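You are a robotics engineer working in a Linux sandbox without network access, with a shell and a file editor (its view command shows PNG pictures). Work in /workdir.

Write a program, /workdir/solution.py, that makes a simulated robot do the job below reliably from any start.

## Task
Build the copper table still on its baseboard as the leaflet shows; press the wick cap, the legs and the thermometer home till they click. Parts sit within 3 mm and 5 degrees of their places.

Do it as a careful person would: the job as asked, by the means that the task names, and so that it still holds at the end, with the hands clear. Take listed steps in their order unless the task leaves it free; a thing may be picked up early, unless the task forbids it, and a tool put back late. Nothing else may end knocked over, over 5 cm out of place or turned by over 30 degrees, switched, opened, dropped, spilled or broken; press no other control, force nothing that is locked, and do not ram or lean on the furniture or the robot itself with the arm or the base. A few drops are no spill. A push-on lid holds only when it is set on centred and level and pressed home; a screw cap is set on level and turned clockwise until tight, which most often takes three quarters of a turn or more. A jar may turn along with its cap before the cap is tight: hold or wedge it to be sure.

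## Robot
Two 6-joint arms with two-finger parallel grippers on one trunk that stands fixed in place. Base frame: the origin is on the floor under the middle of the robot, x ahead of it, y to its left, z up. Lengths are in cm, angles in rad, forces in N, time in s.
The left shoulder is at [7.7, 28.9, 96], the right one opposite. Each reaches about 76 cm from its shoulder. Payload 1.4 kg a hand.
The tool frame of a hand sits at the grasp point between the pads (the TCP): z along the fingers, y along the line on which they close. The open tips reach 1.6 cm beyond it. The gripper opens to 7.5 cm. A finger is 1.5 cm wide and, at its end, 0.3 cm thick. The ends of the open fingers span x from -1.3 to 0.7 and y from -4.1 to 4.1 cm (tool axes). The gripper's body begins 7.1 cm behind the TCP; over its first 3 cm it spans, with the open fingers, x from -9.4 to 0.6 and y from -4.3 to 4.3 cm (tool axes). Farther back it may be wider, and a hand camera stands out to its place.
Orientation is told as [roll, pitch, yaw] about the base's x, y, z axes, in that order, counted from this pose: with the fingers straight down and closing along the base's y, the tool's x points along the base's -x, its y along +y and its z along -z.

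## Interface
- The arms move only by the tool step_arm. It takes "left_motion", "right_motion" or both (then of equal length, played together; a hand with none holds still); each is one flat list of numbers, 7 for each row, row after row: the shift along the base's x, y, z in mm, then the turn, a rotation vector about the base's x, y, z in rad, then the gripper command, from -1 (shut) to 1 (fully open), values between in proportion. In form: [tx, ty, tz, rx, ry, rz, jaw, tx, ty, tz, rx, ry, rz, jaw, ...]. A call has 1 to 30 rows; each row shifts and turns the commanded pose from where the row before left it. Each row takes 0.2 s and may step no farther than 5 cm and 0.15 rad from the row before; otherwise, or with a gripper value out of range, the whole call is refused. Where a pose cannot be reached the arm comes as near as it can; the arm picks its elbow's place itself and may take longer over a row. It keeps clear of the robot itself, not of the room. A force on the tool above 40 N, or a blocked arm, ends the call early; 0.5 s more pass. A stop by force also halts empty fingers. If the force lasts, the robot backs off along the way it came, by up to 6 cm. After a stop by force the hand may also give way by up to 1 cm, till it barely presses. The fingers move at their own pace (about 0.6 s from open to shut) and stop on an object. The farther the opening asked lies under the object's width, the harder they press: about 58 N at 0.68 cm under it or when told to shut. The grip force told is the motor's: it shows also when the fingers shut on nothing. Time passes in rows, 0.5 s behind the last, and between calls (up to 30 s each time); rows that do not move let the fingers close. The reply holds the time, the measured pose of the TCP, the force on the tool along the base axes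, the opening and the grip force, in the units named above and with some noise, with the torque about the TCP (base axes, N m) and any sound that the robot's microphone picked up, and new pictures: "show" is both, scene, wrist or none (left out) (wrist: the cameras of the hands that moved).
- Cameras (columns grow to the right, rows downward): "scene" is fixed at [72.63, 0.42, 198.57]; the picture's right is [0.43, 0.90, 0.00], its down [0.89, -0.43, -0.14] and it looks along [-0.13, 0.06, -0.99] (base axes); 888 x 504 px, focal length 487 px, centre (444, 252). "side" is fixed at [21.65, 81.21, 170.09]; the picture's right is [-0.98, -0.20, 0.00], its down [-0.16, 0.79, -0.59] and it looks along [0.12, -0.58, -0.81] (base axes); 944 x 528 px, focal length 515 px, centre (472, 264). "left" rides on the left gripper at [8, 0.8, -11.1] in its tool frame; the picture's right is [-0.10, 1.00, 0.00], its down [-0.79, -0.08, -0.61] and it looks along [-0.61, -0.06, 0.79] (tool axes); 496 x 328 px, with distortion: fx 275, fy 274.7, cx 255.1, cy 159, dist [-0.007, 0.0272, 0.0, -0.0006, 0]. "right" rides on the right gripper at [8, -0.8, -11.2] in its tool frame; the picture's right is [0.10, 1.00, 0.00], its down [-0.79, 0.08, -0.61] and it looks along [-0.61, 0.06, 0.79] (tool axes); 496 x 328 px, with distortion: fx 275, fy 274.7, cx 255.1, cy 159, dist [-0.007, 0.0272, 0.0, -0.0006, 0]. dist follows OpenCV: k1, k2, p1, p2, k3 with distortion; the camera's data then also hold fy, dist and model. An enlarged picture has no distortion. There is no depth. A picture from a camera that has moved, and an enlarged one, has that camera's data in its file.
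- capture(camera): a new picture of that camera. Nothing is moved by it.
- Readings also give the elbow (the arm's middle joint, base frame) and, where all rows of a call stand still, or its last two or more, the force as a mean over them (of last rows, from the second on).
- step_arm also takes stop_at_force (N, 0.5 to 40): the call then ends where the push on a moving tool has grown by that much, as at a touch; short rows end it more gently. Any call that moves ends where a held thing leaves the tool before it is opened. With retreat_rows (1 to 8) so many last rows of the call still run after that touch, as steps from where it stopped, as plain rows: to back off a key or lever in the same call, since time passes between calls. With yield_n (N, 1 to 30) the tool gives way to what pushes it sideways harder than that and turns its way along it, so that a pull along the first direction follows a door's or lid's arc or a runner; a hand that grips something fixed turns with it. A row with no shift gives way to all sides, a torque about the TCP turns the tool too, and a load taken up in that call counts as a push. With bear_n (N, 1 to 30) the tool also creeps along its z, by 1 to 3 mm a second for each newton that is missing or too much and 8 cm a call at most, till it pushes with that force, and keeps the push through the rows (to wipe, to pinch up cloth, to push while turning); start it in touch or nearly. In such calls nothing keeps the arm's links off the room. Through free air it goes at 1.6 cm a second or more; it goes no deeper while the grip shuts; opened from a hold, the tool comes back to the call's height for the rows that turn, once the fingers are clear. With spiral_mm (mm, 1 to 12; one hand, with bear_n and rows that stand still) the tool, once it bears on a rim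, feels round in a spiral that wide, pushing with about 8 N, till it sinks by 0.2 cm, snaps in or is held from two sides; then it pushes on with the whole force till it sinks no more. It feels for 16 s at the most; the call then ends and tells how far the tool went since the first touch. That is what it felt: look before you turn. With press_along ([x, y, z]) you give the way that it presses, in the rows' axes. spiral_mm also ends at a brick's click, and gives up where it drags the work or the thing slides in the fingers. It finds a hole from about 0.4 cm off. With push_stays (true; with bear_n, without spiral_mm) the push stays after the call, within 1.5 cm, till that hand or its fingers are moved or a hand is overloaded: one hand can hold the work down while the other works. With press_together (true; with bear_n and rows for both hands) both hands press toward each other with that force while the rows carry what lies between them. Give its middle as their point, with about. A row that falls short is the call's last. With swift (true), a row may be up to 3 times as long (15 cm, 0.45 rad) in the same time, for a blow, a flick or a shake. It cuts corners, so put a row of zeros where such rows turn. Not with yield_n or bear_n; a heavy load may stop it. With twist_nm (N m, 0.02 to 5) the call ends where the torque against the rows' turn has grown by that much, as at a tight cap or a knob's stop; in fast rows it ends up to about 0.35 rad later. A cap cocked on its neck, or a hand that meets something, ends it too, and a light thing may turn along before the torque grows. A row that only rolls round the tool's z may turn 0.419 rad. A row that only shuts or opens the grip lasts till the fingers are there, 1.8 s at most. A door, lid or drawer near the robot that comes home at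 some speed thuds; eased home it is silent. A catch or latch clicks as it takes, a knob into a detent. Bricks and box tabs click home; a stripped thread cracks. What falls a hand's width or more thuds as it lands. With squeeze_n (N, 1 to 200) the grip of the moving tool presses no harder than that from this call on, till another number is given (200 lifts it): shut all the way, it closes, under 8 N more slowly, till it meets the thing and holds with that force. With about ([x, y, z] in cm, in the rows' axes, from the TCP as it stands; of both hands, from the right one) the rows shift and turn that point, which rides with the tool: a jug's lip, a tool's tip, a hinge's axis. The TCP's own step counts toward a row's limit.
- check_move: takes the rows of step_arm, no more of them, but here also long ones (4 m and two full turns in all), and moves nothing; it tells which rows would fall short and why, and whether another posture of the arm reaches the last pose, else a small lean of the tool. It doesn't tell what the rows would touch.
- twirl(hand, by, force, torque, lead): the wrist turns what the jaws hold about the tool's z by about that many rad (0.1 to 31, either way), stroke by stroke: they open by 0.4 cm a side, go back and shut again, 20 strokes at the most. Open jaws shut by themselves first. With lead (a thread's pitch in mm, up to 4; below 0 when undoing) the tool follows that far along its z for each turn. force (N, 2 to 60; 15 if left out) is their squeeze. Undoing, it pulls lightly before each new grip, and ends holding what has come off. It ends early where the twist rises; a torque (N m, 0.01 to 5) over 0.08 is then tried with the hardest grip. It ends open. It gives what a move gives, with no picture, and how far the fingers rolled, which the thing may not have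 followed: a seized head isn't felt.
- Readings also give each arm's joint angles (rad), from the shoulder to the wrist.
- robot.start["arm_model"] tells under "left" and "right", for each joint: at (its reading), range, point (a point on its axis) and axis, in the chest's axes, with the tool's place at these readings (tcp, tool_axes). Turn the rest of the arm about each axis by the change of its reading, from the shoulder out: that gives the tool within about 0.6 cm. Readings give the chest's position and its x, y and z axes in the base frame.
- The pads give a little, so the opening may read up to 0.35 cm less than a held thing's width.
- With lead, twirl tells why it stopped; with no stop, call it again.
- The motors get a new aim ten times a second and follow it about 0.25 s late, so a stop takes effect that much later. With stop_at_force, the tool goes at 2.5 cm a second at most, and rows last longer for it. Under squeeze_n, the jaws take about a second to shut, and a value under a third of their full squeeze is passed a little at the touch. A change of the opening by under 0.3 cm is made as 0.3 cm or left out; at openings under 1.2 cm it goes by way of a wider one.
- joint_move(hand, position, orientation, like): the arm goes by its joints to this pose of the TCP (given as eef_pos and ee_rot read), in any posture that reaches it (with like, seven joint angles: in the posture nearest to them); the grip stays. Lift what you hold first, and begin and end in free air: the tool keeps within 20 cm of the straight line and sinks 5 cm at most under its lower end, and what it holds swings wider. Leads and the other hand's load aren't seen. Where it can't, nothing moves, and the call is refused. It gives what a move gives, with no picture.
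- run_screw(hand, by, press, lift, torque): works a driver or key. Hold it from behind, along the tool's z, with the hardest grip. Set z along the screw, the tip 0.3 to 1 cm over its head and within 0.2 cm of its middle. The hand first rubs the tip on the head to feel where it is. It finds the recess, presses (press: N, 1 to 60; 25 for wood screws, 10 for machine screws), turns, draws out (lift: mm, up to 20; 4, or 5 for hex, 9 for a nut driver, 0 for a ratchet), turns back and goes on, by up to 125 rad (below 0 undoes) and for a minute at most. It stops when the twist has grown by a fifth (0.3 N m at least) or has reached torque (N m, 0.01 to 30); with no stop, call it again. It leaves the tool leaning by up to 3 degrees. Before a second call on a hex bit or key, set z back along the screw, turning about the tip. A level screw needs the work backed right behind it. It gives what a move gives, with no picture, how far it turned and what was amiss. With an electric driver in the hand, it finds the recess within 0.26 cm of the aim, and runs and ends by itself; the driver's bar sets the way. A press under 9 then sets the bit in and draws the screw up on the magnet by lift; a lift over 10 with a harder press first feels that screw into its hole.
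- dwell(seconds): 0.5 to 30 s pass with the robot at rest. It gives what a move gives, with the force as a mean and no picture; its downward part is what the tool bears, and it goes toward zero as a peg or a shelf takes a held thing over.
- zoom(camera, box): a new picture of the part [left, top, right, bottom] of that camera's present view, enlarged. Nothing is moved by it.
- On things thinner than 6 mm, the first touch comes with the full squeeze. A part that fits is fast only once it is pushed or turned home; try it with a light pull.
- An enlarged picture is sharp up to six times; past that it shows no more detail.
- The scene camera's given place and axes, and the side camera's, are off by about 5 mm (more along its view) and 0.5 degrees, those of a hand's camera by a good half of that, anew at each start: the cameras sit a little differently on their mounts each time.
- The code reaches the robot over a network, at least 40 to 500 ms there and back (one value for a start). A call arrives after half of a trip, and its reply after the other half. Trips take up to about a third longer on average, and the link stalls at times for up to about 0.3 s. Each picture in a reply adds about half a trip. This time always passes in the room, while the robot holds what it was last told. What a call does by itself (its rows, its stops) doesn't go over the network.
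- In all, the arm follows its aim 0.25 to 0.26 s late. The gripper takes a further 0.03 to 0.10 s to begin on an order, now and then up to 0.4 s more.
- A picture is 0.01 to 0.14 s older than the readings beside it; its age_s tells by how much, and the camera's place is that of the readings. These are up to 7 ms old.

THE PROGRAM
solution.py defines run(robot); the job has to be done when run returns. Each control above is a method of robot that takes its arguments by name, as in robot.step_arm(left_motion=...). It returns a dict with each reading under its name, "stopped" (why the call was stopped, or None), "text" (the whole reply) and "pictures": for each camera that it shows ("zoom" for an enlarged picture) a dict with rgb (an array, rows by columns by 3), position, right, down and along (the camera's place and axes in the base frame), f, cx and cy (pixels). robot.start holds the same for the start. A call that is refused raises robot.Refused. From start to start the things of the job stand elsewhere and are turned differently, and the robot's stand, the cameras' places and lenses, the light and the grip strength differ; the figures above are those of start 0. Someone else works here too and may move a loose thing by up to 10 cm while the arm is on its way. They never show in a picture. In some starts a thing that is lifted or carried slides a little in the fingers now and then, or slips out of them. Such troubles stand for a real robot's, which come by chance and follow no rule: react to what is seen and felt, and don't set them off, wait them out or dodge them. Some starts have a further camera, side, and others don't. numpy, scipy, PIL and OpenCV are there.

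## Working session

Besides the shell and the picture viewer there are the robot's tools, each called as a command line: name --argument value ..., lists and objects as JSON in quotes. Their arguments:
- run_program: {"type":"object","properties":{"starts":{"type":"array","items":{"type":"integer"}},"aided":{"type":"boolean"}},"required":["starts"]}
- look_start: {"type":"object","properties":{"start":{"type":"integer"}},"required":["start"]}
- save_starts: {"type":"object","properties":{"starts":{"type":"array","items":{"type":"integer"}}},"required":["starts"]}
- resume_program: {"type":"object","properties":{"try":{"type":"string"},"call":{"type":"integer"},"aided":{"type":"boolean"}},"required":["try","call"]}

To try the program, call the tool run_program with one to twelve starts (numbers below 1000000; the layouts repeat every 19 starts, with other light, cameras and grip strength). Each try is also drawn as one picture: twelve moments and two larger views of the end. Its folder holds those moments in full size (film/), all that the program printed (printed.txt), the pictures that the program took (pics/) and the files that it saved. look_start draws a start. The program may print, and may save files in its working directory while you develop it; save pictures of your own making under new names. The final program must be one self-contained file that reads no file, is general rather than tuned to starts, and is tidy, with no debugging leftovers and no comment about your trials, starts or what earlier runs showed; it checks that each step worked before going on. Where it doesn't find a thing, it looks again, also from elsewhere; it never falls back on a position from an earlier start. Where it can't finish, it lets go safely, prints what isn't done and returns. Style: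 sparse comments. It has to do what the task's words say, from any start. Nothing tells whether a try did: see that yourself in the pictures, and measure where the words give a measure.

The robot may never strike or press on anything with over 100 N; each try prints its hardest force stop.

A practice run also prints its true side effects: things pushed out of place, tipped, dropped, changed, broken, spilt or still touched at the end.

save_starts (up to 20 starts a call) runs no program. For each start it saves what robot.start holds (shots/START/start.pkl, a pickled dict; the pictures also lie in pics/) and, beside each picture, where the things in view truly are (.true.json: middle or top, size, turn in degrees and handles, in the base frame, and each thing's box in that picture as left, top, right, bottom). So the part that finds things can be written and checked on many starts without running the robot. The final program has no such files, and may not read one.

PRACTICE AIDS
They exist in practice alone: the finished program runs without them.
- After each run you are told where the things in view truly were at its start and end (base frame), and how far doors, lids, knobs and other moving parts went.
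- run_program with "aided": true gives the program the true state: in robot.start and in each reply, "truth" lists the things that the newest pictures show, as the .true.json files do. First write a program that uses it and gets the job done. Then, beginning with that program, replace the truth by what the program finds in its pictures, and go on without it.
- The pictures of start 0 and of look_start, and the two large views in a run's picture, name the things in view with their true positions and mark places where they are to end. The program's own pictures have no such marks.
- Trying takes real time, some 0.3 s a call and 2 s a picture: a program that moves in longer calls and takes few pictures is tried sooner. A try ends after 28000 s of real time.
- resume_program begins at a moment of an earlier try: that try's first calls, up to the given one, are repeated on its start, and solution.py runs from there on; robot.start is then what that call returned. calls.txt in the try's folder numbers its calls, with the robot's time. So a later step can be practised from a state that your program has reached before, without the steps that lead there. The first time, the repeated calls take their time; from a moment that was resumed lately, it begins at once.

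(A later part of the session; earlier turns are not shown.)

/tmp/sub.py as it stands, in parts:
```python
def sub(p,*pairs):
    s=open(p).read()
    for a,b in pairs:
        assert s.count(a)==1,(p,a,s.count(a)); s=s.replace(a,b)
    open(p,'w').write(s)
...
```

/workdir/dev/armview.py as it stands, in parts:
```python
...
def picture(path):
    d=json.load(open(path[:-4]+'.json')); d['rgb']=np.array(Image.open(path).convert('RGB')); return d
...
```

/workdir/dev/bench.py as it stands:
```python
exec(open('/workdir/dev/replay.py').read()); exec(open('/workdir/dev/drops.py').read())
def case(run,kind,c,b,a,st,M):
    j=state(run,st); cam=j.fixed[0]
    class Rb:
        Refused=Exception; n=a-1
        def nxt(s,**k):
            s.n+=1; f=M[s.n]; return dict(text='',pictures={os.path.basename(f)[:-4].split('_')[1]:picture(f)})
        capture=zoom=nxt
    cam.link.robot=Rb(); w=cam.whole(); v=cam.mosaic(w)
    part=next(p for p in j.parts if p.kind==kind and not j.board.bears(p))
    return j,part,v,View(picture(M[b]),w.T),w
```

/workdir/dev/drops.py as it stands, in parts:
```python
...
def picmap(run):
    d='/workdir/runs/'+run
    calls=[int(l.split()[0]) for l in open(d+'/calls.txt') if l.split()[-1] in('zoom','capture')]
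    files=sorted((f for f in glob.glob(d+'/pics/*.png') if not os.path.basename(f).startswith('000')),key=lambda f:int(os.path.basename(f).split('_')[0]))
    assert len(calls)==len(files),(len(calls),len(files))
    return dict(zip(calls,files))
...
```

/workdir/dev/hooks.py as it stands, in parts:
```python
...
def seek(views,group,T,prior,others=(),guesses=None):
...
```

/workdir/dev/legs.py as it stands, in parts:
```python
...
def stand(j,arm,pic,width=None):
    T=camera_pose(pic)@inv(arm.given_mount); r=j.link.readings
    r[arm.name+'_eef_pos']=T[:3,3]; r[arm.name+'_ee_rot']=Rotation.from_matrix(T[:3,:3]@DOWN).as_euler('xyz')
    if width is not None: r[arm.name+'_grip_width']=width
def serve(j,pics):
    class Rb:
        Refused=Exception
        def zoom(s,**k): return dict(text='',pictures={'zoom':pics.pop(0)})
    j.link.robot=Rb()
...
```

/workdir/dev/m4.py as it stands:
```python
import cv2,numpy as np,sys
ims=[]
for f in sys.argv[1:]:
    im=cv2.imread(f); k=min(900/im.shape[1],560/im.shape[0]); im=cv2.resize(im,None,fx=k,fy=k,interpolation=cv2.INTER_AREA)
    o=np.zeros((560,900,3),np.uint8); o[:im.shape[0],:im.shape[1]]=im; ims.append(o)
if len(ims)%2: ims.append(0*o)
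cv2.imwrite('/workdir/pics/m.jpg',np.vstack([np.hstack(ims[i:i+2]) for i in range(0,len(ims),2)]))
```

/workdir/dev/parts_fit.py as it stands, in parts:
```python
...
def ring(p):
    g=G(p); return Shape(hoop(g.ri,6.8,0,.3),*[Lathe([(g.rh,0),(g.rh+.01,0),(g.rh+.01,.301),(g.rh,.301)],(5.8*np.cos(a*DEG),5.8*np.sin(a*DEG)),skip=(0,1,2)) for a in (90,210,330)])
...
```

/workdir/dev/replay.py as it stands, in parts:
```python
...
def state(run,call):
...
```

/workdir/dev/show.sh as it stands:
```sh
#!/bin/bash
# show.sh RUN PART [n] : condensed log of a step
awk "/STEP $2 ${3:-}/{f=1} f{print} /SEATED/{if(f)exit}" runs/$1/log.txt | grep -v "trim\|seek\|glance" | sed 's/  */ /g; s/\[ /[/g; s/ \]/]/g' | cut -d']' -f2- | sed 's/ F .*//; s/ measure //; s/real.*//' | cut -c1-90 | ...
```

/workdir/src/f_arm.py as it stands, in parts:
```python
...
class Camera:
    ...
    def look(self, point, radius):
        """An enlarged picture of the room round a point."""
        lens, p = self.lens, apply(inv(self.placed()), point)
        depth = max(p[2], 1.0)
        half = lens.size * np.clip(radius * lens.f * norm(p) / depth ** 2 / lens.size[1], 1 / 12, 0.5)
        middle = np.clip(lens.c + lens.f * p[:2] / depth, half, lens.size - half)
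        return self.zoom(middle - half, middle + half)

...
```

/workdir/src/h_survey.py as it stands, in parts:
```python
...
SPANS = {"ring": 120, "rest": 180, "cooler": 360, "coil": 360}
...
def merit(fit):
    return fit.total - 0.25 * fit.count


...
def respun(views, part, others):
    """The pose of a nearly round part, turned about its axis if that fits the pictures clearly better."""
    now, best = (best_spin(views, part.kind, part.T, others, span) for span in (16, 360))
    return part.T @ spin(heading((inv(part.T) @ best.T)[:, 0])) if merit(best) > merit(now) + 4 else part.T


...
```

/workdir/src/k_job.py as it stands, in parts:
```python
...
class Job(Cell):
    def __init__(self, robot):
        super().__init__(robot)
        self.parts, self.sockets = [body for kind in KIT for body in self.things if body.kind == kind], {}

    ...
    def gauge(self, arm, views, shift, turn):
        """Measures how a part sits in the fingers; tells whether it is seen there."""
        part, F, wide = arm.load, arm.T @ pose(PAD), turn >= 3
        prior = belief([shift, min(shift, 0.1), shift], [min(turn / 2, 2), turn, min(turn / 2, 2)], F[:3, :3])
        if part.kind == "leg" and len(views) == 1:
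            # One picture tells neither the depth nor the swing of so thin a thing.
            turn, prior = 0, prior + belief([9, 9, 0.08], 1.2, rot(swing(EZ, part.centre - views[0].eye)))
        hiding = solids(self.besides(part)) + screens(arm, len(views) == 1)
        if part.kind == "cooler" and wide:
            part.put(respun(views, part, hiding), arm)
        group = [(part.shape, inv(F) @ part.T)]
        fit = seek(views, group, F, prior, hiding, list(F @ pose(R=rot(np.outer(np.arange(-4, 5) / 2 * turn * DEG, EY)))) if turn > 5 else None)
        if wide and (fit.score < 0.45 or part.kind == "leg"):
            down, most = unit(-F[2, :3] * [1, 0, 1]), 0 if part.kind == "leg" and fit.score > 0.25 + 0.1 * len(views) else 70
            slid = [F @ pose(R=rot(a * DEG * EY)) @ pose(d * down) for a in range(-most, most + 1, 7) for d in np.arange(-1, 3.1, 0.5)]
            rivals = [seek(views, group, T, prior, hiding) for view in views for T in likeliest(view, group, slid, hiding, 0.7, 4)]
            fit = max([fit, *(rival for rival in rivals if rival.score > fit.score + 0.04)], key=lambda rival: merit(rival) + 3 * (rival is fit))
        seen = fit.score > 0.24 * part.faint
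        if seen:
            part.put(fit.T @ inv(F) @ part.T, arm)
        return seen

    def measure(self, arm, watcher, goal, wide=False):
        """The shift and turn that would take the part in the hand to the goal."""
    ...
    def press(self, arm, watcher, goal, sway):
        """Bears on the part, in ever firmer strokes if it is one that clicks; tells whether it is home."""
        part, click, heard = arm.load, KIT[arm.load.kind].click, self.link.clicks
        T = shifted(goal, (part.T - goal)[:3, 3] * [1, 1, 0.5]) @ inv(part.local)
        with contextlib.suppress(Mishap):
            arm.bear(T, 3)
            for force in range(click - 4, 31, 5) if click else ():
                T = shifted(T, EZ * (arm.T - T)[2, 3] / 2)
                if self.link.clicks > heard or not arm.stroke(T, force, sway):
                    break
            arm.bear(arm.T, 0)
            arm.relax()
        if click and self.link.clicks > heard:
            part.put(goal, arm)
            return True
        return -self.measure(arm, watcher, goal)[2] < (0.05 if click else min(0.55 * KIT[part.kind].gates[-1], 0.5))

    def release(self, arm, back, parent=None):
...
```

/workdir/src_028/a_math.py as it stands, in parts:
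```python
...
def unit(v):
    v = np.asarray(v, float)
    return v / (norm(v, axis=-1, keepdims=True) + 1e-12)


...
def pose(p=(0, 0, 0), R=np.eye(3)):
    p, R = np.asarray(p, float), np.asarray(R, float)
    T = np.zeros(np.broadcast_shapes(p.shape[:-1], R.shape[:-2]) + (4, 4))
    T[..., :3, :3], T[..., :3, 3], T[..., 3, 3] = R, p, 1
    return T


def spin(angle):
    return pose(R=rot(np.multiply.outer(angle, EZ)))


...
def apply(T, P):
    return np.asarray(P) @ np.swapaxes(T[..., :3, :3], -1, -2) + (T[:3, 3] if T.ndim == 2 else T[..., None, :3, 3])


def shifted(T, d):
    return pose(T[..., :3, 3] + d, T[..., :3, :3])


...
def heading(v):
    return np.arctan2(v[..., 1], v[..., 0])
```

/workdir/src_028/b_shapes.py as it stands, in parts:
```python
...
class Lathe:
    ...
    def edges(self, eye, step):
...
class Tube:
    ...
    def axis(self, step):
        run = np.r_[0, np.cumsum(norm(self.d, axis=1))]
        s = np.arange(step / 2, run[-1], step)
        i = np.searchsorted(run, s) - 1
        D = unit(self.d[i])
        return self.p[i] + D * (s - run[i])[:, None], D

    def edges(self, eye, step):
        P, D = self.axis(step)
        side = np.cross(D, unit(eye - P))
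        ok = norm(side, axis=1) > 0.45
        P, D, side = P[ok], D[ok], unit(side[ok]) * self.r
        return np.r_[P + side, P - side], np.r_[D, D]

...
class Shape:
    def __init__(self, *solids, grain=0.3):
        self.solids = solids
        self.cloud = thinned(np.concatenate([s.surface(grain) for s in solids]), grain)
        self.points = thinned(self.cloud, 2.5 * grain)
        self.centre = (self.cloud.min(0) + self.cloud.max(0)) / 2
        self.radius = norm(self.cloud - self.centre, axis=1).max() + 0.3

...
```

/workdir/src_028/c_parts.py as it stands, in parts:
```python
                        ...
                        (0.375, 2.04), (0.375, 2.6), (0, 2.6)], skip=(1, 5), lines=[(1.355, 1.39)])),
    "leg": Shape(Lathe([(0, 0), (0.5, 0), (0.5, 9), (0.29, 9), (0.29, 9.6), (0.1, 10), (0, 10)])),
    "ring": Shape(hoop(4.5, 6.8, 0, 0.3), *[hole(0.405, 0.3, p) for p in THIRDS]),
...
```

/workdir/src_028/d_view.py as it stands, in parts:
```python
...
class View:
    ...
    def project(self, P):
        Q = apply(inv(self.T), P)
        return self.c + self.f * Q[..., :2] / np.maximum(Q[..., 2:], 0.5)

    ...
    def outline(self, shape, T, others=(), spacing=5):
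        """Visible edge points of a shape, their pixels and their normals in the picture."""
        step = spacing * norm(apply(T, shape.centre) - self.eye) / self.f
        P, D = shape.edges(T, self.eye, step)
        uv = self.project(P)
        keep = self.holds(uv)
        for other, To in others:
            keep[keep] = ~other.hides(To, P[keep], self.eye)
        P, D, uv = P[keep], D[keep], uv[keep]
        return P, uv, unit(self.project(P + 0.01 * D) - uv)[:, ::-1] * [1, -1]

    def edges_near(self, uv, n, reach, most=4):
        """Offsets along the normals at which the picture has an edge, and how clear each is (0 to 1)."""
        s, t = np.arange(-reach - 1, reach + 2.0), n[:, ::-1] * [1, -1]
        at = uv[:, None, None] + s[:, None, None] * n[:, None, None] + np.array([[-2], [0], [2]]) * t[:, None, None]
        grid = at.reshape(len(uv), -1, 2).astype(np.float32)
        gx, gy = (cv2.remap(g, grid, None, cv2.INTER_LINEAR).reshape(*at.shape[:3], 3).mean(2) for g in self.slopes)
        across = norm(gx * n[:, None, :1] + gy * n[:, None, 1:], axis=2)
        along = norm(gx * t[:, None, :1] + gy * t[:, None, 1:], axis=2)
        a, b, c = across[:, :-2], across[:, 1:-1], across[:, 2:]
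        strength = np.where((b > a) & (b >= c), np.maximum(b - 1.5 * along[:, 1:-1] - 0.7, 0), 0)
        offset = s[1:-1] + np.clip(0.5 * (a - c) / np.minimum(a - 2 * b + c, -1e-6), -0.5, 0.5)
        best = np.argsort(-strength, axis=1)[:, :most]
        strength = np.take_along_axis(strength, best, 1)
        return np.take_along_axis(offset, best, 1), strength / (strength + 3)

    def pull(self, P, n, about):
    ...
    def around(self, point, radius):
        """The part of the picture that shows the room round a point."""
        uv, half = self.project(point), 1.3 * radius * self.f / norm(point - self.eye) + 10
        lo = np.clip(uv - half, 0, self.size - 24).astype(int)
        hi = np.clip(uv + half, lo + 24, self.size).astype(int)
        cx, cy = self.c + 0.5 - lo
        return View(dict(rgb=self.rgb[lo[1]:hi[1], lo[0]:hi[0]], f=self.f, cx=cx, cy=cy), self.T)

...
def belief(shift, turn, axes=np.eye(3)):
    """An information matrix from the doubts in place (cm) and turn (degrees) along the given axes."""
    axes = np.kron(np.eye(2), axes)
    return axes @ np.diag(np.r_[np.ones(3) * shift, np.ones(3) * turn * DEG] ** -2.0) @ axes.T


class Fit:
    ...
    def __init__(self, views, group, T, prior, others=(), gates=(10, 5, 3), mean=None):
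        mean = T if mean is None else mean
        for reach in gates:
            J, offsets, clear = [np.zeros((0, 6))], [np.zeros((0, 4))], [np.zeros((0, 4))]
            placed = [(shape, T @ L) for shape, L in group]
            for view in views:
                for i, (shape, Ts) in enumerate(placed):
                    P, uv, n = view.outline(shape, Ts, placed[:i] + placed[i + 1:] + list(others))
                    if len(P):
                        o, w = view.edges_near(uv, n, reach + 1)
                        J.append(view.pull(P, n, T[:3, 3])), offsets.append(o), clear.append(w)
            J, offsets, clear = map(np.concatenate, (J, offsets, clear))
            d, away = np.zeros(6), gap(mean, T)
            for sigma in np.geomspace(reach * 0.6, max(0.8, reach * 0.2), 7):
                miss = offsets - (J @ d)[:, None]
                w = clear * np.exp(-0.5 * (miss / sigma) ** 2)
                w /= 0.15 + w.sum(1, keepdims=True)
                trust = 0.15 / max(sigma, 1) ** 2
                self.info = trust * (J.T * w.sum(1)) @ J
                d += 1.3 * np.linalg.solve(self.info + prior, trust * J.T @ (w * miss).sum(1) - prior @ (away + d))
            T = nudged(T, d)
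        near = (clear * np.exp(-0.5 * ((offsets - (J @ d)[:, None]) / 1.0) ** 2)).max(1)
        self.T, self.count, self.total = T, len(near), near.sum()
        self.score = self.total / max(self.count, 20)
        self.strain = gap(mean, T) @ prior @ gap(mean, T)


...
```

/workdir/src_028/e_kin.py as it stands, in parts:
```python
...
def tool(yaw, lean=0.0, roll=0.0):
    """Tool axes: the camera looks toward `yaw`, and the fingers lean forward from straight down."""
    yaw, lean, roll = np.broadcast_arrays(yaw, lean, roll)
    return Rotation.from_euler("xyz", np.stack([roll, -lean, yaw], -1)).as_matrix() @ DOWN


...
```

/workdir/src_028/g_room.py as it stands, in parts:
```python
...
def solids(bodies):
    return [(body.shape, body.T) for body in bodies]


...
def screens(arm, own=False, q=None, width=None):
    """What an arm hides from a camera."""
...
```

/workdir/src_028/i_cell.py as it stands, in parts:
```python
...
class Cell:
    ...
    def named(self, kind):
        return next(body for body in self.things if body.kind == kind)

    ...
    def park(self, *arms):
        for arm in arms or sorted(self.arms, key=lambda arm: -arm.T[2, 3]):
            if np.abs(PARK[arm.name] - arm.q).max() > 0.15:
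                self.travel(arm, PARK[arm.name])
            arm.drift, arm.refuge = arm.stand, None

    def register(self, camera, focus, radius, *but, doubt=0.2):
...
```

```bash
cd /workdir && cat > /tmp/e1.py <<'EOF'
exec(open('dev/sub.py').read())
sub('src/b_shapes.py',
('''    def __init__(self, *solids, grain=0.3):
        self.solids = solids
''','''    def __init__(self, *solids, grain=0.3, black=False):
        self.solids, self.black = solids, black
'''))
sub('src/c_parts.py',('(0.1, 10), (0, 10)])),','(0.1, 10), (0, 10)]), black=True),'))
sub('src/d_view.py',
('''        """Visible edge points of a shape, their pixels and their normals in the picture."""
        step = spacing * norm(apply(T, shape.centre) - self.eye) / self.f
        P, D = shape.edges(T, self.eye, step)
''','''        """Visible edge points of a shape, their pixels and their outward normals in the picture."""
        centre = apply(T, shape.centre)
        P, D = shape.edges(T, self.eye, spacing * norm(centre - self.eye) / self.f)
'''),
('''        return P, uv, unit(self.project(P + 0.01 * D) - uv)[:, ::-1] * [1, -1]

    def edges_near(self, uv, n, reach, most=4):
''','''        n = unit(self.project(P + 0.01 * D) - uv)[:, ::-1] * [1, -1]
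        return P, uv, np.where((n * (uv - self.project(centre))).sum(1, keepdims=True) < 0, -n, n)

    def edges_near(self, uv, n, reach, black, most=4):
'''),
('''        across = norm(gx * n[:, None, :1] + gy * n[:, None, 1:], axis=2)
        along = norm(gx * t[:, None, :1] + gy * t[:, None, 1:], axis=2)
''','''        rise = gx * n[:, None, :1] + gy * n[:, None, 1:]
        across, along = norm(rise, axis=2), norm(gx * t[:, None, :1] + gy * t[:, None, 1:], axis=2)
'''),
('''        best = np.argsort(-strength, axis=1)[:, :most]
        strength = np.take_along_axis(strength, best, 1)
        return np.take_along_axis(offset, best, 1), strength / (strength + 3)
''','''        clear = strength / (strength + 3) * np.where(black & (rise[:, 1:-1, 0] < 0), 0.25, 1)
        best = np.argsort(-clear, axis=1)[:, :most]
        return np.take_along_axis(offset, best, 1), np.take_along_axis(clear, best, 1)
'''),
('view.edges_near(uv, n, reach + 1)','view.edges_near(uv, n, reach + 1, shape.black)'))
sub('src/k_job.py',('belief([9, 9, 0.08], 1.2,','belief([9, 9, 0.15], 1.2,'),
('''            for force in range(click - 4, 31, 5) if click else ():
''','''            borne = (part.T - goal)[2, 3] > -0.45
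            for force in range(click - 4, 31, 5) if click and borne else ():
'''),
('''        return -self.measure(arm, watcher, goal)[2] < (0.05 if click else min(0.55 * KIT[part.kind].gates[-1], 0.5))
''','''        return abs(self.measure(arm, watcher, goal)[2]) < min(0.55 * KIT[part.kind].gates[-1], 0.5) and not click
'''))
sub('src/i_cell.py',('''            arm.drift, arm.refuge = arm.stand, None
''','''            arm.drift, arm.refuge, arm.jaw = arm.stand, None, arm.jaw if arm.load else OPEN
'''))
EOF
python3 /tmp/e1.py; cp /tmp/a3.txt /tmp/a4.txt; cp /tmp/b3.txt /tmp/b4.txt; (python3 dev/legs.py 024 027 028_start6[4-7] > /tmp/a3.txt 2>&1 &  python3 dev/legs.py 025 028_start6[89] 028_start7 > /tmp/b3.txt 2>&1; wait); cat /tmp/a3.txt /tmp/b3.txt | cut -c1-200 | grep -E "o0\.[4-9]|o1|s.0\.[4-9]|s.[1-9]|[2-9]°|[0-9][0-9]°|\?|Err|seen"
```

```text
024_start38 277 L32 z5.0 (-0° s-0.1 o0.1) (-0° s-0.1 o0.1) |(-1° s-0.1 o0.7) |(-1° s-0.1 o0.7) SEATED [-0.5 9s
024_start44 297 L48 z6.5 (-1° s-0.3 o0.2) (-1° s-0.6 o0.3) (-1° s-0.6 o0.3) |(+0° s-0.6 o0.3) |(+1° s-0.6 o0.4) SEATED [-0.4 10s
024_start50 246 L24 z5.0 (+1° s-0.1 o0.1) (+1° s+0.0 o0.5) |(-0° s-0.0 o0.4) |(-0° s-0.0 o0.4) SEATED [-0.1 9s
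024_start51 192 L32 z6.5 (+1° s+0.6 o0.3) (+1° s+0.6 o0.3) |(+0° s+0.6 o0.4) |(+0° s+0.6 o0.4) SEATED [ 0.1 9s
024_start51 241 L24 z5.0 (-0° s+0.5 o0.2) (-0° s+0.5 o0.2) (-0° s+0.7 o0.3) |(+0° s+0.4 o0.7) |(+0° s+0.4 o0.7) SEATED [-0.4 11s
027_start56 204 L40 z5.0 (-0° s+0.5 o0.1) MISHAP the r 1s
027_start57 285 L56 z5.0 (+0° s+0.5 o0.1) (+0° s+0.5 o0.1) |(+1° s+0.5 o0.1) |(+1° s+0.5 o0.1) SEATED [ 0.1 10s
027_start59 215 L32 z6.5 (-1° s+0.4 o0.2) MISHAP the r 1s
027_start59 249 L32 z5.0 (-0° s+0.6 o0.2) MISHAP there 1s
027_start59 856 L0 z6.5 (+0° s+0.0 o0.0)? MISHAP there 2s
028_start64 146 L16 z6.5 (-0° s-0.0 o0.0) (-0° s+0.2 o0.4) (-1° s+0.2 o0.4) |(-0° s+0.2 o0.4) |(-0° s+0.2 o0.4) SEATED [ 0.3 8s
028_start64 222 L16 z6.5 (+0° s-0.1 o0.1) (-0° s+0.0 o0.5) (-1° s+0.0 o0.5) (-1° s+0.0 o0.5) |(+0° s+0.1 o0.5) |(+0° s+0.1 o0.5) MISHAP the l 10s
028_start64 443 L16 z5.0 (-0° s+0.0 o0.0) (+1° s+0.0 o0.0) (+1° s+0.3 o0.6) (+1° s+0.3 o0.7) |(+1° s+0.3 o0.7) |(+1° s+0.3 o0.6) MISHAP the l 10s
028_start66 213 L24 z6.5 (+0° s+1.0 o0.4) MISHAP the l 1s
028_start67 218 L24 z6.5 (-0° s+0.1 o0.1) (-0° s+0.1 o0.1) |(+0° s-0.3 o1.1) |(-0° s-0.3 o1.2) SEATED [ 0.4 13s
028_start67 276 L48 z5.0 (-0° s-0.7 o0.1) (-0° s-0.7 o0.1) (-0° s-0.7 o0.1) |(-0° s-0.7 o0.1) |(-0° s-0.7 o0.1) SEATED [ 0.1 9s
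025_start45 247 L16 z6.5 (-0° s+0.2 o0.4) (-1° s+0.3 o0.3) |(-1° s+0.3 o0.4) |(-0° s+0.3 o0.4) SEATED [ 0.1 8s
025_start45 296 L16 z6.5 (-1° s+0.1 o0.4) (-1° s+0.3 o0.8) |(+1° s+0.4 o0.9) |(+1° s+0.4 o0.9) SEATED [ 0.1 10s
025_start45 341 L16 z5.0 (+0° s+0.3 o0.6) (-0° s+0.3 o0.7) |(-0° s+0.3 o0.7) |(-0° s+0.3 o0.7) SEATED [-0.2 10s
025_start52 138 L24 z6.5 (-0° s+0.3 o0.2) (+0° s+0.3 o0.2) (-0° s+0.3 o0.3) |(+0° s+0.4 o0.3) |(+0° s+0.4 o0.3) SEATED [ 0.2 9s
025_start52 198 L8 z6.5 (-35° s-1.0 o0.3) (-36° s-1.0 o0.6) |(-5° s-0.4 o1.2) |!the leg is not seen  SEATED [ 0.6 15s
025_start52 245 L16 z5.0 (-0° s+0.1 o0.1) (-1° s+0.1 o0.1) |(-1° s+0.1 o0.1) |(-2° s+0.1 o0.1) SEATED [ 0.1 15s
028_start70 243 L24 z5.0 (-0° s+0.8 o0.2) (-0° s+0.8 o0.2) |(-5° s+0.6 o0.2) |(-5° s+0.6 o0.2) SEATED [-0.3 7s
```

```bash
cd /workdir && cat > /tmp/e1.py <<'EOF'
exec(open('dev/sub.py').read())
sub('src/d_view.py',('reach + 1, shape.black)','reach + 1, shape.black and norm(view.eye - T[:3, 3]) > 22)'))
sub('src/k_job.py',('''        if part.kind == "leg" and len(views) == 1:
''','''        thin = part.kind == "leg"
        if thin and len(views) == 1:
'''),
('''        if wide and (fit.score < 0.45 or part.kind == "leg"):
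            down, most = unit(-F[2, :3] * [1, 0, 1]), 0 if part.kind == "leg" and fit.score > 0.25 + 0.1 * len(views) else 70
''','''        if wide and (fit.score < 0.45 or thin):
            down, most = unit(-F[2, :3] * [1, 0, 1]), 70 if turn and fit.score < 0.45 else 0
'''))
EOF
python3 /tmp/e1.py; (python3 dev/legs.py 024 027 028_start6[4-7] > /tmp/a3.txt 2>&1 &  python3 dev/legs.py 025 028_start6[89] 028_start7 > /tmp/b3.txt 2>&1; wait); cat /tmp/a3.txt /tmp/b3.txt | cut -c1-200 | grep -E "o0\.[4-9]|o1|s.0\.[4-9]|s.[1-9]|[2-9]°|[0-9][0-9]°|\?|Err|seen"; cat /tmp/t4.py
```

```text
024_start38 277 L32 z5.0 (-0° s-0.1 o0.1) (-0° s-0.1 o0.1) |(-1° s-0.1 o0.7) |(-1° s-0.1 o0.7) SEATED [-0.5 8s
024_start44 297 L48 z6.5 (-1° s-0.3 o0.2) (-1° s-0.6 o0.3) (-1° s-0.6 o0.3) |(+0° s-0.6 o0.3) |(+1° s-0.6 o0.3) SEATED [-0.4 8s
024_start51 192 L32 z6.5 (+1° s+0.6 o0.3) (+1° s+0.6 o0.3) |(+0° s+0.6 o0.4) |(+0° s+0.6 o0.4) SEATED [ 0.1 8s
024_start51 241 L24 z5.0 (-0° s+0.5 o0.3) (-1° s+0.5 o0.2) (-1° s+0.5 o0.2) |(-0° s+0.6 o0.2) |(+0° s+0.6 o0.2) SEATED [-0.4 10s
027_start56 204 L40 z5.0 (-0° s+0.5 o0.1) MISHAP the r 1s
027_start57 285 L56 z5.0 (+0° s+0.5 o0.1) (+0° s+0.5 o0.1) |(+1° s+0.5 o0.1) |(+1° s+0.5 o0.1) SEATED [ 0.1 8s
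027_start59 215 L32 z6.5 (-1° s+0.4 o0.2) MISHAP the r 1s
027_start59 249 L32 z5.0 (-0° s+0.6 o0.2) MISHAP there 1s
027_start59 856 L0 z6.5 (+0° s+0.0 o0.0)? MISHAP there 1s
028_start66 213 L24 z6.5 (+0° s+1.0 o0.3) MISHAP the l 1s
028_start67 218 L24 z6.5 (-0° s+0.1 o0.1) (-0° s+0.1 o0.2) |(+0° s-0.2 o1.1) |(-0° s-0.3 o1.2) SEATED [ 0.4 7s
028_start67 276 L48 z5.0 (-0° s-0.7 o0.1) (-0° s-0.7 o0.1) (-0° s-0.7 o0.1) |(-1° s-0.7 o0.1) |(-0° s-0.7 o0.1) SEATED [ 0.1 9s
025_start45 247 L16 z6.5 (-0° s+0.2 o0.4) (-1° s+0.3 o0.3) |(-1° s+0.3 o0.4) |(-0° s+0.3 o0.4) SEATED [ 0.1 7s
025_start45 296 L16 z6.5 (-1° s+0.1 o0.4) (-1° s+0.3 o0.8) |(+1° s+0.4 o0.9) |(+1° s+0.4 o0.9) SEATED [ 0.1 7s
025_start45 341 L16 z5.0 (+0° s+0.3 o0.6) (-0° s+0.3 o0.7) |(-0° s+0.3 o0.7) |(-0° s+0.3 o0.7) SEATED [-0.2 7s
028_start70 243 L24 z5.0 (-0° s+0.8 o0.2) (-0° s+0.8 o0.2) |(-5° s+0.6 o0.2) |(-5° s+0.6 o0.2) SEATED [-0.3 7s
exec(open('/workdir/dev/bench.py').read())
for D in drops('027')[int(sys.argv[1])::2]:
    j,b,v,before,w=case(*D); t=time.time(); b.sure=False; b.before=b.T; b.put(shifted(as_set_down(b.kind)[0],[45,0,0]))
    sv=j.changes=Changes(v,before,w,[(b.shape,b.before)],[]); print(D[0],D[1],flush=True)
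    def ex(part,fits,eye):
        print('  examine',*['%.2f/%.2f %s %.1f;'%(f.score,sv.support(b.shape,f.T,j.hiding(j.fixed[0],b)),np.round(apply(f.T,b.shape.centre),0),f.T[2,2]) for f in fits[:3]])
    j.examine=ex; Cell.find(j,b,j.fixed[0],sv); print('   %.0fs'%(time.time()-t))
    if len(sys.argv)>2: Cell.find(j,b,j.fixed[0],Survey(v)); print('   plain %.0fs'%(time.time()-t))
```

```bash
cd /workdir && dev/show.sh 028_start67 cooler 2>/dev/null | head -5; awk '/STEP cooler/{p=1} /STEP coil/{p=0} p' runs/028_start67/log.txt | grep -v "register\|trim" | cut -c1-150 | head -120
```

```text
 STEP cooler 0 ; choose cooler 0.28 left lean 8 z 6.6; respun -0; took cooler w 5.76 local [-0.1 -0.2 0.2 0.3 -0.7 0.2]; respun -124; !! carry the cooler cannot be set in as it is held; !! seat the cooler cannot be set in as it is held; MISHAP the cooler cannot be set in as it is held; recovered [(5.76, 'cooler'), (5.06, None)]; STEP cooler 1 ; respun -0; carried cooler w 5.76 lean 7; lower False 3.6; set down; choose cooler 0.23 left lean 8 z 5.0; respun -53; took cooler w 5.76 local [0.9 -0.3 -0.5 7.8 -0.2 52.4]; !! carry the cooler cannot be set in as it is held; !! seat the cooler cannot be set in as it is held; MISHAP the cooler cannot be set in as it is held; recovered [(5.76, 'cooler'), (5.06, None)]; STEP cooler 2 ; respun 0; carried cooler w 5.76 lean 8; lower False 3.6; set down; choose cooler 0.16 left lean 8 z 5.0; respun 175; took cooler w 5.76 local [0.1 0.2 0.3 -23.8 0.6 -173.9]; !! carry the cooler cannot be set in as it is held; !! seat the cooler cannot be set in as it is held; MISHAP the cooler cannot be set in as it is held; recovered [(5.76, 'cooler'), (5.06, None)]; STEP cooler 3 ; step | stopped in row 23 (left hand): the held thing left the tool; the commanded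 pose is; !! carry the left arm was stopped: stopped in row 23 (left hand): the held thing left the; !! set_down the left arm was stopped: stopped in row 23 (left hand): the held thing left ; MISHAP the left arm was stopped: stopped in row 23 (left hand): the held thing left the t; recovered [(0.0, None), (5.06, None)]; respun -0; examined cooler True [33.97 47.97 77.93 0.01 -0.01 1.]; find cooler scene Changes sure 0 [33.97 47.97 77.93 1.]; STEP cooler 4 ; choose cooler 0.23 left lean 8 z 5.0; respun -162; took cooler w 5.78 local [-0.4 -0.2 0.1 22.9 -0.3 160.8]; !! carry the cooler cannot be set in as it is held; !! seat the cooler cannot be set in as it is held; MISHAP the cooler cannot be set in as it is held; recovered [(5.78, 'cooler'), (5.06, None)]; STEP cooler 5 ; respun 0; carried cooler w 5.76 lean 7; lower False 3.6; set down; choose cooler 0.30 left lean 8 z 5.0; respun 163; took cooler w 5.78 local [-0.3 0.4 -1. -22.7 0.1 -161.2]; respun -0; carried cooler w 5.78 lean 9; post right; respun -0;[-1.5 2.1 19.8 0.4 1. -0.3];[-1.8 0.6 13. 0.4 0.7 -0.];[0.3 -0.9 12.9 0.2 0.3 0.3];[0.2 -1.2 12.4 0.1 0.4 0.];[-2.1 0.4 8.3 0.2 0.8 0.];[-0. 0.5 10.4 0.4 0. -0.2]; lower True 1.04;[-0.2 0.2 2.8 0.1 -0.2 -0.1]; enter True; bear 3 dev [-0.9 0.3 -1.9 0.1 0.3 0.]; bear 0 dev [0.5 -0.3 0.3 -0.1 -0.2 -0.];[-0.6 0.3 -0.3 0.2 0.1 0.]; pressed True; SEATED [-0.2 0.5 -0.4 0. 0.1 -0.2];

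[517 1140s] STEP cooler 0 real 1748 cpu 303 mem 274
[517 1140s]   choose cooler 0.28 left lean 8 z 6.6
[519 1150s]     seek#378 spot cooler score 0.52 n 272 strain 3.5 [ 0.7 -1.1  2.2 -0.1  0.2  0.1]
[521 1153s]     seek#379 spot cooler score 0.51 n 289 strain 1.6 [-0.3 -0.3  1.4  0.1  0.   0.4]
[527 1166s]    respun -0
[527 1166s]     seek#380 gauge cooler score 0.52 n 246 strain 0.2 [-0.3 -0.2  0.8 -0.1  0.2 -0. ]
[527 1166s]   took cooler w 5.76 local [-0.1 -0.2  0.2  0.3 -0.7  0.2]
[529 1172s]    respun -124
[529 1172s]     seek#381 gauge cooler score 0.55 n 294 strain 0.4 [ 0.3  0.5  0.5 -0.  -0.   0. ]
[529 1172s]   !! carry the cooler cannot be set in as it is held
[529 1172s]   !! seat the cooler cannot be set in as it is held
[529 1172s] MISHAP the cooler cannot be set in as it is held
[529 1172s]   recovered [(5.76, 'cooler'), (5.06, None)]
[533 1182s]   glance leaf 0.89 base 0.65 bloc 0.74 ring 0.75 boil 0.71 head 0.66 cool 0.60 siev 0.63 burn 0.50 cap 0.00 coil 0.56 ther 0.48 leg 0.00 l
[535 1182s] STEP cooler 1 real 1794 cpu 308 mem 274
[537 1192s]    respun -0
[537 1192s]     seek#382 gauge cooler score 0.58 n 251 strain 0.3 [ 0.1 -0.8 -0.   0.  -0.2 -0. ]
[537 1192s]   carried cooler w 5.76 lean 7
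[548 1209s]    lower False 3.6 F [-1.5, -0.6, 5.8]
[552 1215s]     seek#383 spot cooler score 0.55 n 269 strain 2.2 [-0.3  0.1  1.5 -0.2 -0.4  0.1]
[552 1215s]   set down
[553 1219s]   choose cooler 0.23 left lean 8 z 5.0
[555 1223s]     seek#384 spot cooler score 0.53 n 286 strain 0.2 [-0.7  1.3  0.  -0.2  0.1 -0.6]
[557 1226s]     seek#385 spot cooler score 0.53 n 306 strain 0.1 [ 0.1  0.3  0.  -0.1  0.1 -0. ]
[562 1236s]    respun -53
[562 1236s]     seek#386 gauge cooler score 0.59 n 262 strain 0.1 [ 0.1 -0.3  0.   0.1  0.  -0.1]
[562 1236s]   took cooler w 5.76 local [ 0.9 -0.3 -0.5  7.8 -0.2 52.4]
[562 1236s]   !! carry the cooler cannot be set in as it is held
[562 1236s]   !! seat the cooler cannot be set in as it is held
[562 1236s] MISHAP the cooler cannot be set in as it is held
[563 1239s]   recovered [(5.76, 'cooler'), (5.06, None)]
[566 1244s]   glance leaf 0.89 base 0.66 bloc 0.75 ring 0.74 boil 0.74 head 0.67 cool 0.00 siev 0.63 burn 0.50 cap 0.00 coil 0.54 ther 0.48 leg 0.00 l
[568 1244s] STEP cooler 2 real 1849 cpu 314 mem 274
[570 1253s]    respun 0
[570 1253s]     seek#387 gauge cooler score 0.60 n 261 strain 0.1 [ 0.2 -1.1  0.1  0.2  0.1 -0. ]
[570 1253s]   carried cooler w 5.76 lean 8
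[580 1268s]    lower False 3.6 F [-1.1, 0.4, 5.6]
[584 1274s]     seek#388 spot cooler score 0.57 n 270 strain 2.3 [-0.3  0.3  1.8  0.   0.1  0. ]
[584 1274s]   set down
[585 1278s]   choose cooler 0.16 left lean 8 z 5.0
[587 1283s]     seek#389 spot cooler score 0.48 n 295 strain 0.8 [-0.5  2.4 -0.4 -0.1 -0.4  0.5]
[589 1286s]     seek#390 spot cooler score 0.56 n 303 strain 0.8 [ 0.1  0.4  0.4 -0.4 -0.  -0. ]
[592 1291s]    respun 175
[592 1291s]     seek#391 gauge cooler score 0.63 n 279 strain 0.1 [ 0.3  0.1 -0.3 -0.1 -0.   0.1]
[592 1291s]   took cooler w 5.76 local [   0.1    0.2    0.3  -23.8    0.6 -173.9]
[592 1291s]   !! carry the cooler cannot be set in as it is held
[592 1291s]   !! seat the cooler cannot be set in as it is held
[592 1291s] MISHAP the cooler cannot be set in as it is held
[593 1295s]   recovered [(5.76, 'cooler'), (5.06, None)]
[596 1299s]   glance leaf 0.89 base 0.65 bloc 0.75 ring 0.74 boil 0.71 head 0.67 cool 0.00 siev 0.62 burn 0.50 cap 0.00 coil 0.54 ther 0.50 leg 0.00 l
[598 1299s] STEP cooler 3 real 1906 cpu 320 mem 274
[599 1310s]    step | stopped in row 23 (left hand): the held thing left the tool; the commanded pose is now the measured one / stopped in row 23 (lef
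[599 1310s]   !! carry the left arm was stopped: stopped in row 23 (left hand): the held thing left the tool; the commanded pose is now the measured o
[599 1310s]   !! set_down the left arm was stopped: stopped in row 23 (left hand): the held thing left the tool; the commanded pose is now the measure
[599 1310s] MISHAP the left arm was stopped: stopped in row 23 (left hand): the held thing left the tool; the commanded pose is now the measured one
[600 1312s]   recovered [(0.0, None), (5.06, None)]
[603 1318s]   glance leaf 0.89 base 0.66 bloc 0.75 ring 0.74 boil 0.72 head 0.67 **cool 0.00 siev 0.63 burn 0.50 cap 0.00 coil 0.56 ther 0.49 leg 0.00
[617 1356s]     seek#393 examine cooler score 0.75 n 227 strain 0.7 [-0.7 -2.3 -2.9  0.3  1.   0.3]
[617 1356s]    respun -0
[617 1356s]   examined cooler True [33.97 47.97 77.93  0.01 -0.01  1.  ]
[617 1356s]   find cooler scene Changes sure 0 [33.97 47.97 77.93  1.  ]
[619 1356s] STEP cooler 4 real 1984 cpu 339 mem 274
[619 1356s]   choose cooler 0.23 left lean 8 z 5.0
[621 1363s]     seek#394 spot cooler score 0.59 n 273 strain 1.4 [-2.5 -0.   0.9 -0.4 -0.2 -0.2]
[624 1370s]     seek#395 spot cooler score 0.60 n 286 strain 0.5 [ 0.2  0.4 -0.4 -0.1 -0.3 -0. ]
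[628 1377s]    respun -162
[628 1377s]     seek#396 gauge cooler score 0.60 n 300 strain 0.1 [ 0.2  0.4 -0.6 -0.2 -0.   0.1]
[628 1377s]   took cooler w 5.78 local [ -0.4  -0.2   0.1  22.9  -0.3 160.8]
[628 1377s]   !! carry the cooler cannot be set in as it is held
[628 1377s]   !! seat the cooler cannot be set in as it is held
[628 1377s] MISHAP the cooler cannot be set in as it is held
[629 1380s]   recovered [(5.78, 'cooler'), (5.06, None)]
[632 1384s]   glance leaf 0.89 base 0.66 bloc 0.75 ring 0.75 boil 0.73 head 0.66 cool 0.00 siev 0.63 burn 0.50 cap 0.00 coil 0.55 ther 0.49 leg 0.00 l
[634 1384s] STEP cooler 5 real 2012 cpu 342 mem 274
[636 1393s]    respun 0
[636 1393s]     seek#397 gauge cooler score 0.60 n 261 strain 0.1 [-0.   0.3  0.1 -0.   0.1  0. ]
[636 1393s]   carried cooler w 5.76 lean 7
[647 1410s]    lower False 3.6 F [-0.6, -0.9, 5.9]
[652 1417s]     seek#398 spot cooler score 0.56 n 268 strain 1.9 [ 0.4  0.6  1.3 -0.3 -0.3 -0.1]
[652 1417s]   set down
[653 1422s]   choose cooler 0.30 left lean 8 z 5.0
[655 1428s]     seek#399 spot cooler score 0.48 n 296 strain 0.7 [ 0.8  2.1  0.4 -0.3 -0.1 -0.4]
[658 1434s]     seek#400 spot cooler score 0.53 n 307 strain 0.3 [ 0.5 -0.3 -0.3 -0.1  0.2 -0.1]
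[662 1440s]    respun 163
[662 1440s]     seek#401 gauge cooler score 0.63 n 248 strain 0.3 [ 0.5  0.1  0.9  0.1 -0.1  0. ]
[662 1440s]   took cooler w 5.78 local [  -0.3    0.4   -1.   -22.7    0.1 -161.2]
[664 1448s]    respun -0
[664 1448s]     seek#402 gauge cooler score 0.64 n 243 strain 0.2 [ 1.2  0.4 -1.   0.1 -0.2  0.1]
[664 1448s]   carried cooler w 5.78 lean 9
[665 1455s]   post right
[667 1455s]     seek#405 measure cooler score 0.64 n 209 strain 0.5 [-0.5 -0.3 -0.7  0.   0.1 -0. ]
[667 1455s]    respun -0
[667 1455s]     seek#406 gauge cooler score 0.65 n 370 strain 0.1 [ 0.1 -0.1  0.   0.1  0.1 -0.4]
[667 1455s]    measure [-1.5  2.1 19.8  0.4  1.  -0.3]
[671 1466s]     seek#409 measure cooler score 0.64 n 252 strain 0.7 [-0.3  0.  -0.4 -0.   0.1 -0. ]
[671 1466s]     seek#410 gauge cooler score 0.64 n 433 strain 0.0 [-0.1 -0.1  0.   0.1  0.   0.1]
[671 1466s]    measure [-1.8  0.6 13.   0.4  0.7 -0. ]
[674 1471s]     seek#413 measure cooler score 0.63 n 255 strain 1.5 [-0.4  0.1 -0.6 -0.   0.1 -0. ]
[674 1471s]     seek#414 gauge cooler score 0.65 n 459 strain 0.1 [ 0.1  0.3 -0.1 -0.1 -0.  -0.1]
[674 1471s]    measure [ 0.3 -0.9 12.9  0.2  0.3  0.3]
[677 1478s]     seek#417 measure cooler score 0.65 n 254 strain 0.6 [-0.4 -0.2 -0.6 -0.   0.1 -0.1]
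[677 1478s]     seek#418 gauge cooler score 0.66 n 449 strain 0.0 [-0.1 -0.1  0.  -0.   0.1 -0. ]
[677 1478s]    measure [ 0.2 -1.2 12.4  0.1  0.4  0. ]
[680 1483s]     seek#421 measure cooler score 0.67 n 257 strain 1.7 [-0.5  0.  -0.5 -0.1  0.1  0. ]
[680 1483s]     seek#422 gauge cooler score 0.67 n 473 strain 0.2 [ 0.   0.2 -0.1 -0.1  0.2  0.3]
[680 1483s]    measure [-2.1  0.4  8.3  0.2  0.8  0. ]
[683 1490s]     seek#425 measure cooler score 0.63 n 257 strain 0.3 [-0.1 -0.  -0.3  0.   0.  -0.1]
[683 1490s]     seek#426 gauge cooler score 0.63 n 442 strain 0.2 [-0.3 -0.3  0.2  0.1 -0.2 -0.1]
[683 1490s]    measure [-0.   0.5 10.4  0.4  0.  -0.2]
[686 1497s]    lower True 1.04 F [-1.0, 0.6, 0.5]
[688 1497s]     seek#429 measure cooler score 0.66 n 226 strain 1.1 [-0.5 -0.1 -0.6 -0.1  0.1 -0. ]
[688 1497s]     seek#430 gauge cooler score 0.64 n 407 strain 0.0 [ 0.1  0.1 -0.1 -0.1  0.1  0.1]
[688 1497s]    measure [-0.2  0.2  2.8  0.1 -0.2 -0.1]
[688 1497s]   enter True
[689 1502s]    bear 3 dev [-0.9  0.3 -1.9  0.1  0.3  0. ] F [-0.2, -0.2, 1.3] [-0.08, 0.02, -0.05] lean 8
[690 1504s]    bear 0 dev [ 0.5 -0.3  0.3 -0.1 -0.2 -0. ] F [-1.3, 1.0, -1.2] [0.0, 0.01, 0.01] lean 8
[692 1504s]     seek#433 measure cooler score 0.68 n 218 strain 0.4 [-0.3 -0.2 -0.4 -0.   0.1 -0. ]
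[692 1504s]     seek#434 gauge cooler score 0.65 n 371 strain 0.1 [-0.2 -0.2  0.1  0.1  0.   0.2]
[692 1504s]    measure [-0.6  0.3 -0.3  0.2  0.1  0. ]
[692 1504s]   pressed True
```

```bash
cd /workdir && python3 dev/m4.py runs/028_start67/fits/{379,380,381,382,385,386,390,391,396,401}.jpg
```

```text
(no output)
```

View /workdir/pics/m.jpg

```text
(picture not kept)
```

```bash
cd /workdir && grep -n "respun\|best_spin" src/*.py | cut -c1-190; cat > /tmp/t9.py <<'EOF'
import sys; sys.argv=['x']
exec(open('/workdir/dev/legs.py').read())
run='028_start67'; M=picmap(run); j=state(run,535)
for st,call,lean,z in [(517,527,8,6.6),(535,562,8,5.0),(568,592,8,5.0),(619,628,8,5)]:
    j=state(run,st); arm=j.arms[0]; part=j.named('cooler'); pic=picture(M[call]); stand(j,arm,pic,5.76); serve(j,[pic]); v=arm.look(part.centre,5)
    Rr=tool(0,lean*DEG); held=inv(pose([0,0,z])@pose(-Rr@PAD,Rr)); part.parent,part.local,arm.load=arm,held,part
    hid=screens(arm,True); F=arm.T@pose(PAD); f=seek([v],[(part.shape,inv(F)@part.T)],F,belief(.3,3),hid); part.put(f.T@inv(F)@part.T,arm)
    vv=[v.around(part.centre,part.shape.radius+3)]; prior=belief(0.1,[.4,.4,4],part.T[:3,:3])
    fs=[Fit(vv,[(part.shape,np.eye(4))],part.T@spin(a*DEG),prior,hid,(6,3)) for a in np.arange(-180,180,16)]
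    print(call,' '.join('%d:%.0f/%d'%(a,merit(f),f.count) for a,f in zip(np.arange(-180,180,16),fs)))
    sp=Shape(part.shape.solids[1])
    fs=[Fit(vv,[(sp,np.eye(4))],part.T@spin(a*DEG),belief(0.02,[.1,.1,4],part.T[:3,:3]),hid+[(part.shape,part.T@spin(a*DEG))],(6,3)) for a in np.arange(-180,180,16)]
    print('   ',' '.join('%d:%.0f/%d'%(a,merit(f),f.count) for a,f in zip(np.arange(-180,180,16),fs)))
EOF
python3 /tmp/t9.py
```

```text
src/h_survey.py:87:def best_spin(views, kind, T, others, span):
src/h_survey.py:94:def respun(views, part, others):
src/h_survey.py:96:    now, best = (best_spin(views, part.kind, part.T, others, span) for span in (16, 360))
src/h_survey.py:186:            fits = [refine(self.view, group, best_spin([self.view], kind, fit.T, others, SPANS[kind]).T, 0.2, 2, others) for fit in fits]
src/i_cell.py:120:            part.put(respun([view], part, hiding))
src/i_cell.py:147:            fits.append(best_spin([survey.view], kind, shifted(ring.T, EZ * (TABLE - ring.T[2, 3])), others, SPANS[kind]))
src/k_job.py:178:            part.put(respun(views, part, hiding), arm)
527 -180:70/295 -164:69/298 -148:66/299 -132:63/299 -116:63/290 -100:63/288 -84:62/279 -68:63/269 -52:67/247 -36:67/246 -20:66/243 -4:65/242 12:65/243 28:67/246 44:68/249 60:63/274 76:63/285 92:64/290 108:63/293 124:64/300 140:66/301 156:68/292 172:70/295
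    -180:-2/9 -164:-5/19 -148:-6/26 -132:-3/13 -116:-6/26 -100:-6/25 -84:-3/11 -68:-4/16 -52:0/0 -36:0/0 -20:0/0 -4:0/0 12:0/0 28:0/0 44:-0/1 60:-2/8 76:-5/22 92:-6/26 108:-6/26 124:-6/25 140:-3/13 156:-2/10 172:-2/9
562 -180:89/261 -164:89/262 -148:86/266 -132:83/259 -116:81/254 -100:82/251 -84:79/243 -68:80/229 -52:82/212 -36:81/209 -20:81/209 -4:81/209 12:80/208 28:81/211 44:83/213 60:81/229 76:80/245 92:82/252 108:81/255 124:85/263 140:86/265 156:88/258 172:89/260
    -180:-4/18 -164:-2/10 -148:-6/24 -132:-3/12 -116:-3/12 -100:-2/10 -84:-2/9 -68:-0/3 -52:0/0 -36:0/0 -20:0/0 -4:0/0 12:0/0 28:0/0 44:0/0 60:-1/3 76:-5/20 92:-5/22 108:-6/24 124:-6/24 140:-5/22 156:-3/12 172:-4/18
592 -180:87/288 -164:86/291 -148:80/292 -132:80/286 -116:79/279 -100:79/277 -84:77/266 -68:79/253 -52:82/237 -36:81/235 -20:79/229 -4:79/229 12:80/230 28:81/235 44:81/238 60:80/252 76:81/270 92:82/280 108:106/280 124:81/288 140:80/291 156:85/290 172:87/288
    -180:-4/18 -164:-3/12 -148:-7/28 -132:-6/26 -116:-3/13 -100:-6/23 -84:-5/20 -68:-1/4 -52:0/0 -36:0/0 -20:0/0 -4:0/0 12:0/0 28:0/0 44:0/0 60:-1/4 76:-2/10 92:-3/26 108:9/13 124:-3/13 140:-7/27 156:-3/11 172:-2/10
628 -180:107/301 -164:104/300 -148:99/302 -132:99/300 -116:97/294 -100:97/290 -84:94/281 -68:94/257 -52:98/248 -36:96/244 -20:95/243 -4:95/241 12:95/242 28:96/245 44:98/248 60:96/266 76:95/281 92:96/291 108:98/298 124:97/299 140:102/306 156:103/298 172:105/299
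    -180:-2/9 -164:-5/21 -148:-4/14 -132:-7/28 -116:-6/26 -100:-5/19 -84:-6/23 -68:-1/3 -52:0/0 -36:0/0 -20:0/0 -4:0/0 12:0/0 28:0/0 44:0/0 60:-3/15 76:-5/24 92:-6/26 108:-7/28 124:-7/28 140:-6/24 156:-5/20 172:-2/9
```

```bash
cd /workdir && cat > /tmp/e1.py <<'EOF'
exec(open('dev/sub.py').read())
sub('src/h_survey.py',
('''    """The pose of a nearly round part, turned about its axis if that fits the pictures clearly better."""
    now, best = (best_spin(views, part.kind, part.T, others, span) for span in (16, 360))
    return part.T @ spin(heading((inv(part.T) @ best.T)[:, 0])) if merit(best) > merit(now) + 4 else part.T
''','''    """The pose of the cooler, turned about its axis if its spout clearly shows elsewhere."""
    T, (can, spout) = part.T, map(Shape, part.shape.solids)
    prior, others = belief(0.05, [0.1, 0.1, 4], T[:3, :3]), [*others, (can, T)]
    fits = [Fit(views, [(spout, np.eye(4))], U, prior, others) for U in T @ spin(np.arange(-1, 71) * 5 * DEG)]
    best = max(fits, key=merit)
    return T @ spin(heading((inv(T) @ best.T)[:, 0])) if best.score > 0.42 and merit(best) > max(map(merit, fits[:3])) + 4 else T
'''),
('''def best_spin(views, kind, T, others, span):
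    """The fit of a nearly round thing, turned about its own axis by up to half the span either way."""
    shape, prior = SHAPES[kind], belief(0.1, [0.4, 0.4, 4], T[:3, :3])
    views = [view.around(apply(T, shape.centre), shape.radius + 3) for view in views]
    return max((Fit(views, [(shape, np.eye(4))], T @ spin(a * DEG), prior, others, (6, 3)) for a in np.arange(-span / 2, span / 2, 8)), key=merit)
''','''def best_spin(view, kind, T, others):
    """The fit of a nearly round thing in its best turn about its own axis."""
    shape, prior, half = SHAPES[kind], belief(0.1, [0.4, 0.4, 4], T[:3, :3]), SPANS[kind] / 2
    views = [view.around(apply(T, shape.centre), shape.radius + 3)]
    return max((Fit(views, [(shape, np.eye(4))], T @ spin(a * DEG), prior, others, (6, 3)) for a in np.arange(-half, half, 8)), key=merit)
'''),
('best_spin([self.view], kind, fit.T, others, SPANS[kind])','best_spin(self.view, kind, fit.T, others)'))
sub('src/i_cell.py',('best_spin([survey.view], kind, shifted(ring.T, EZ * (TABLE - ring.T[2, 3])), others, SPANS[kind])','best_spin(survey.view, kind, shifted(ring.T, EZ * (TABLE - ring.T[2, 3])), others)'))
EOF
python3 /tmp/e1.py; cat > /tmp/t9.py <<'EOF'
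import sys; sys.argv=['x']
exec(open('/workdir/dev/legs.py').read())
run='028_start67'; M=picmap(run); j=state(run,535)
for st,call,lean,z in [(517,527,8,6.6),(517,529,8,6.6),(535,562,8,5.0),(568,592,8,5.0),(619,628,8,5),(634,662,8,5),(634,664,8,5)]:
    j=state(run,st); arm=j.arms[0]; part=j.named('cooler'); pic=picture(M[call]); stand(j,arm,pic,5.76); serve(j,[pic]); v=arm.look(part.centre,5)
    Rr=tool(0,lean*DEG); held=inv(pose([0,0,z])@pose(-Rr@PAD,Rr)); part.parent,part.local,arm.load=arm,held,part
    hid=screens(arm,True); F=arm.T@pose(PAD); f=seek([v],[(part.shape,inv(F)@part.T)],F,belief(.3,3),hid); part.put(f.T@inv(F)@part.T,arm); T0=part.T
    out=[]; t=time.time()
    for a in (0,47,110,181,260):
        part.put(T0@spin(a*DEG),arm); out.append('%d->%.0f'%(a,np.degrees(heading((inv(T0)@respun([v],part,hid))[:,0]))%360))
    print(call,*out,'%.1fs'%((time.time()-t)/5))
EOF
python3 /tmp/t9.py; grep -h "respun" runs/02[4-8]*/log.txt | awk '{print $4}' | sort | uniq -c | sort -rn | head -20
```

```text
527 0->360 47->47 110->110 181->181 260->260 0.5s
529 0->360 47->47 110->110 181->181 260->260 0.5s
562 0->0 47->47 110->110 181->181 260->260 0.4s
592 0->106 47->106 110->110 181->106 260->106 0.5s
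628 0->0 47->47 110->110 181->181 260->260 0.6s
662 0->63 47->63 110->63 181->63 260->63 0.6s
664 0->63 47->63 110->63 181->63 260->63 0.5s
     57 -0
     17 0
      1 68
      1 20
      1 175
      1 163
      1 -53
      1 -21
      1 -162
      1 -124
      1 -1
```

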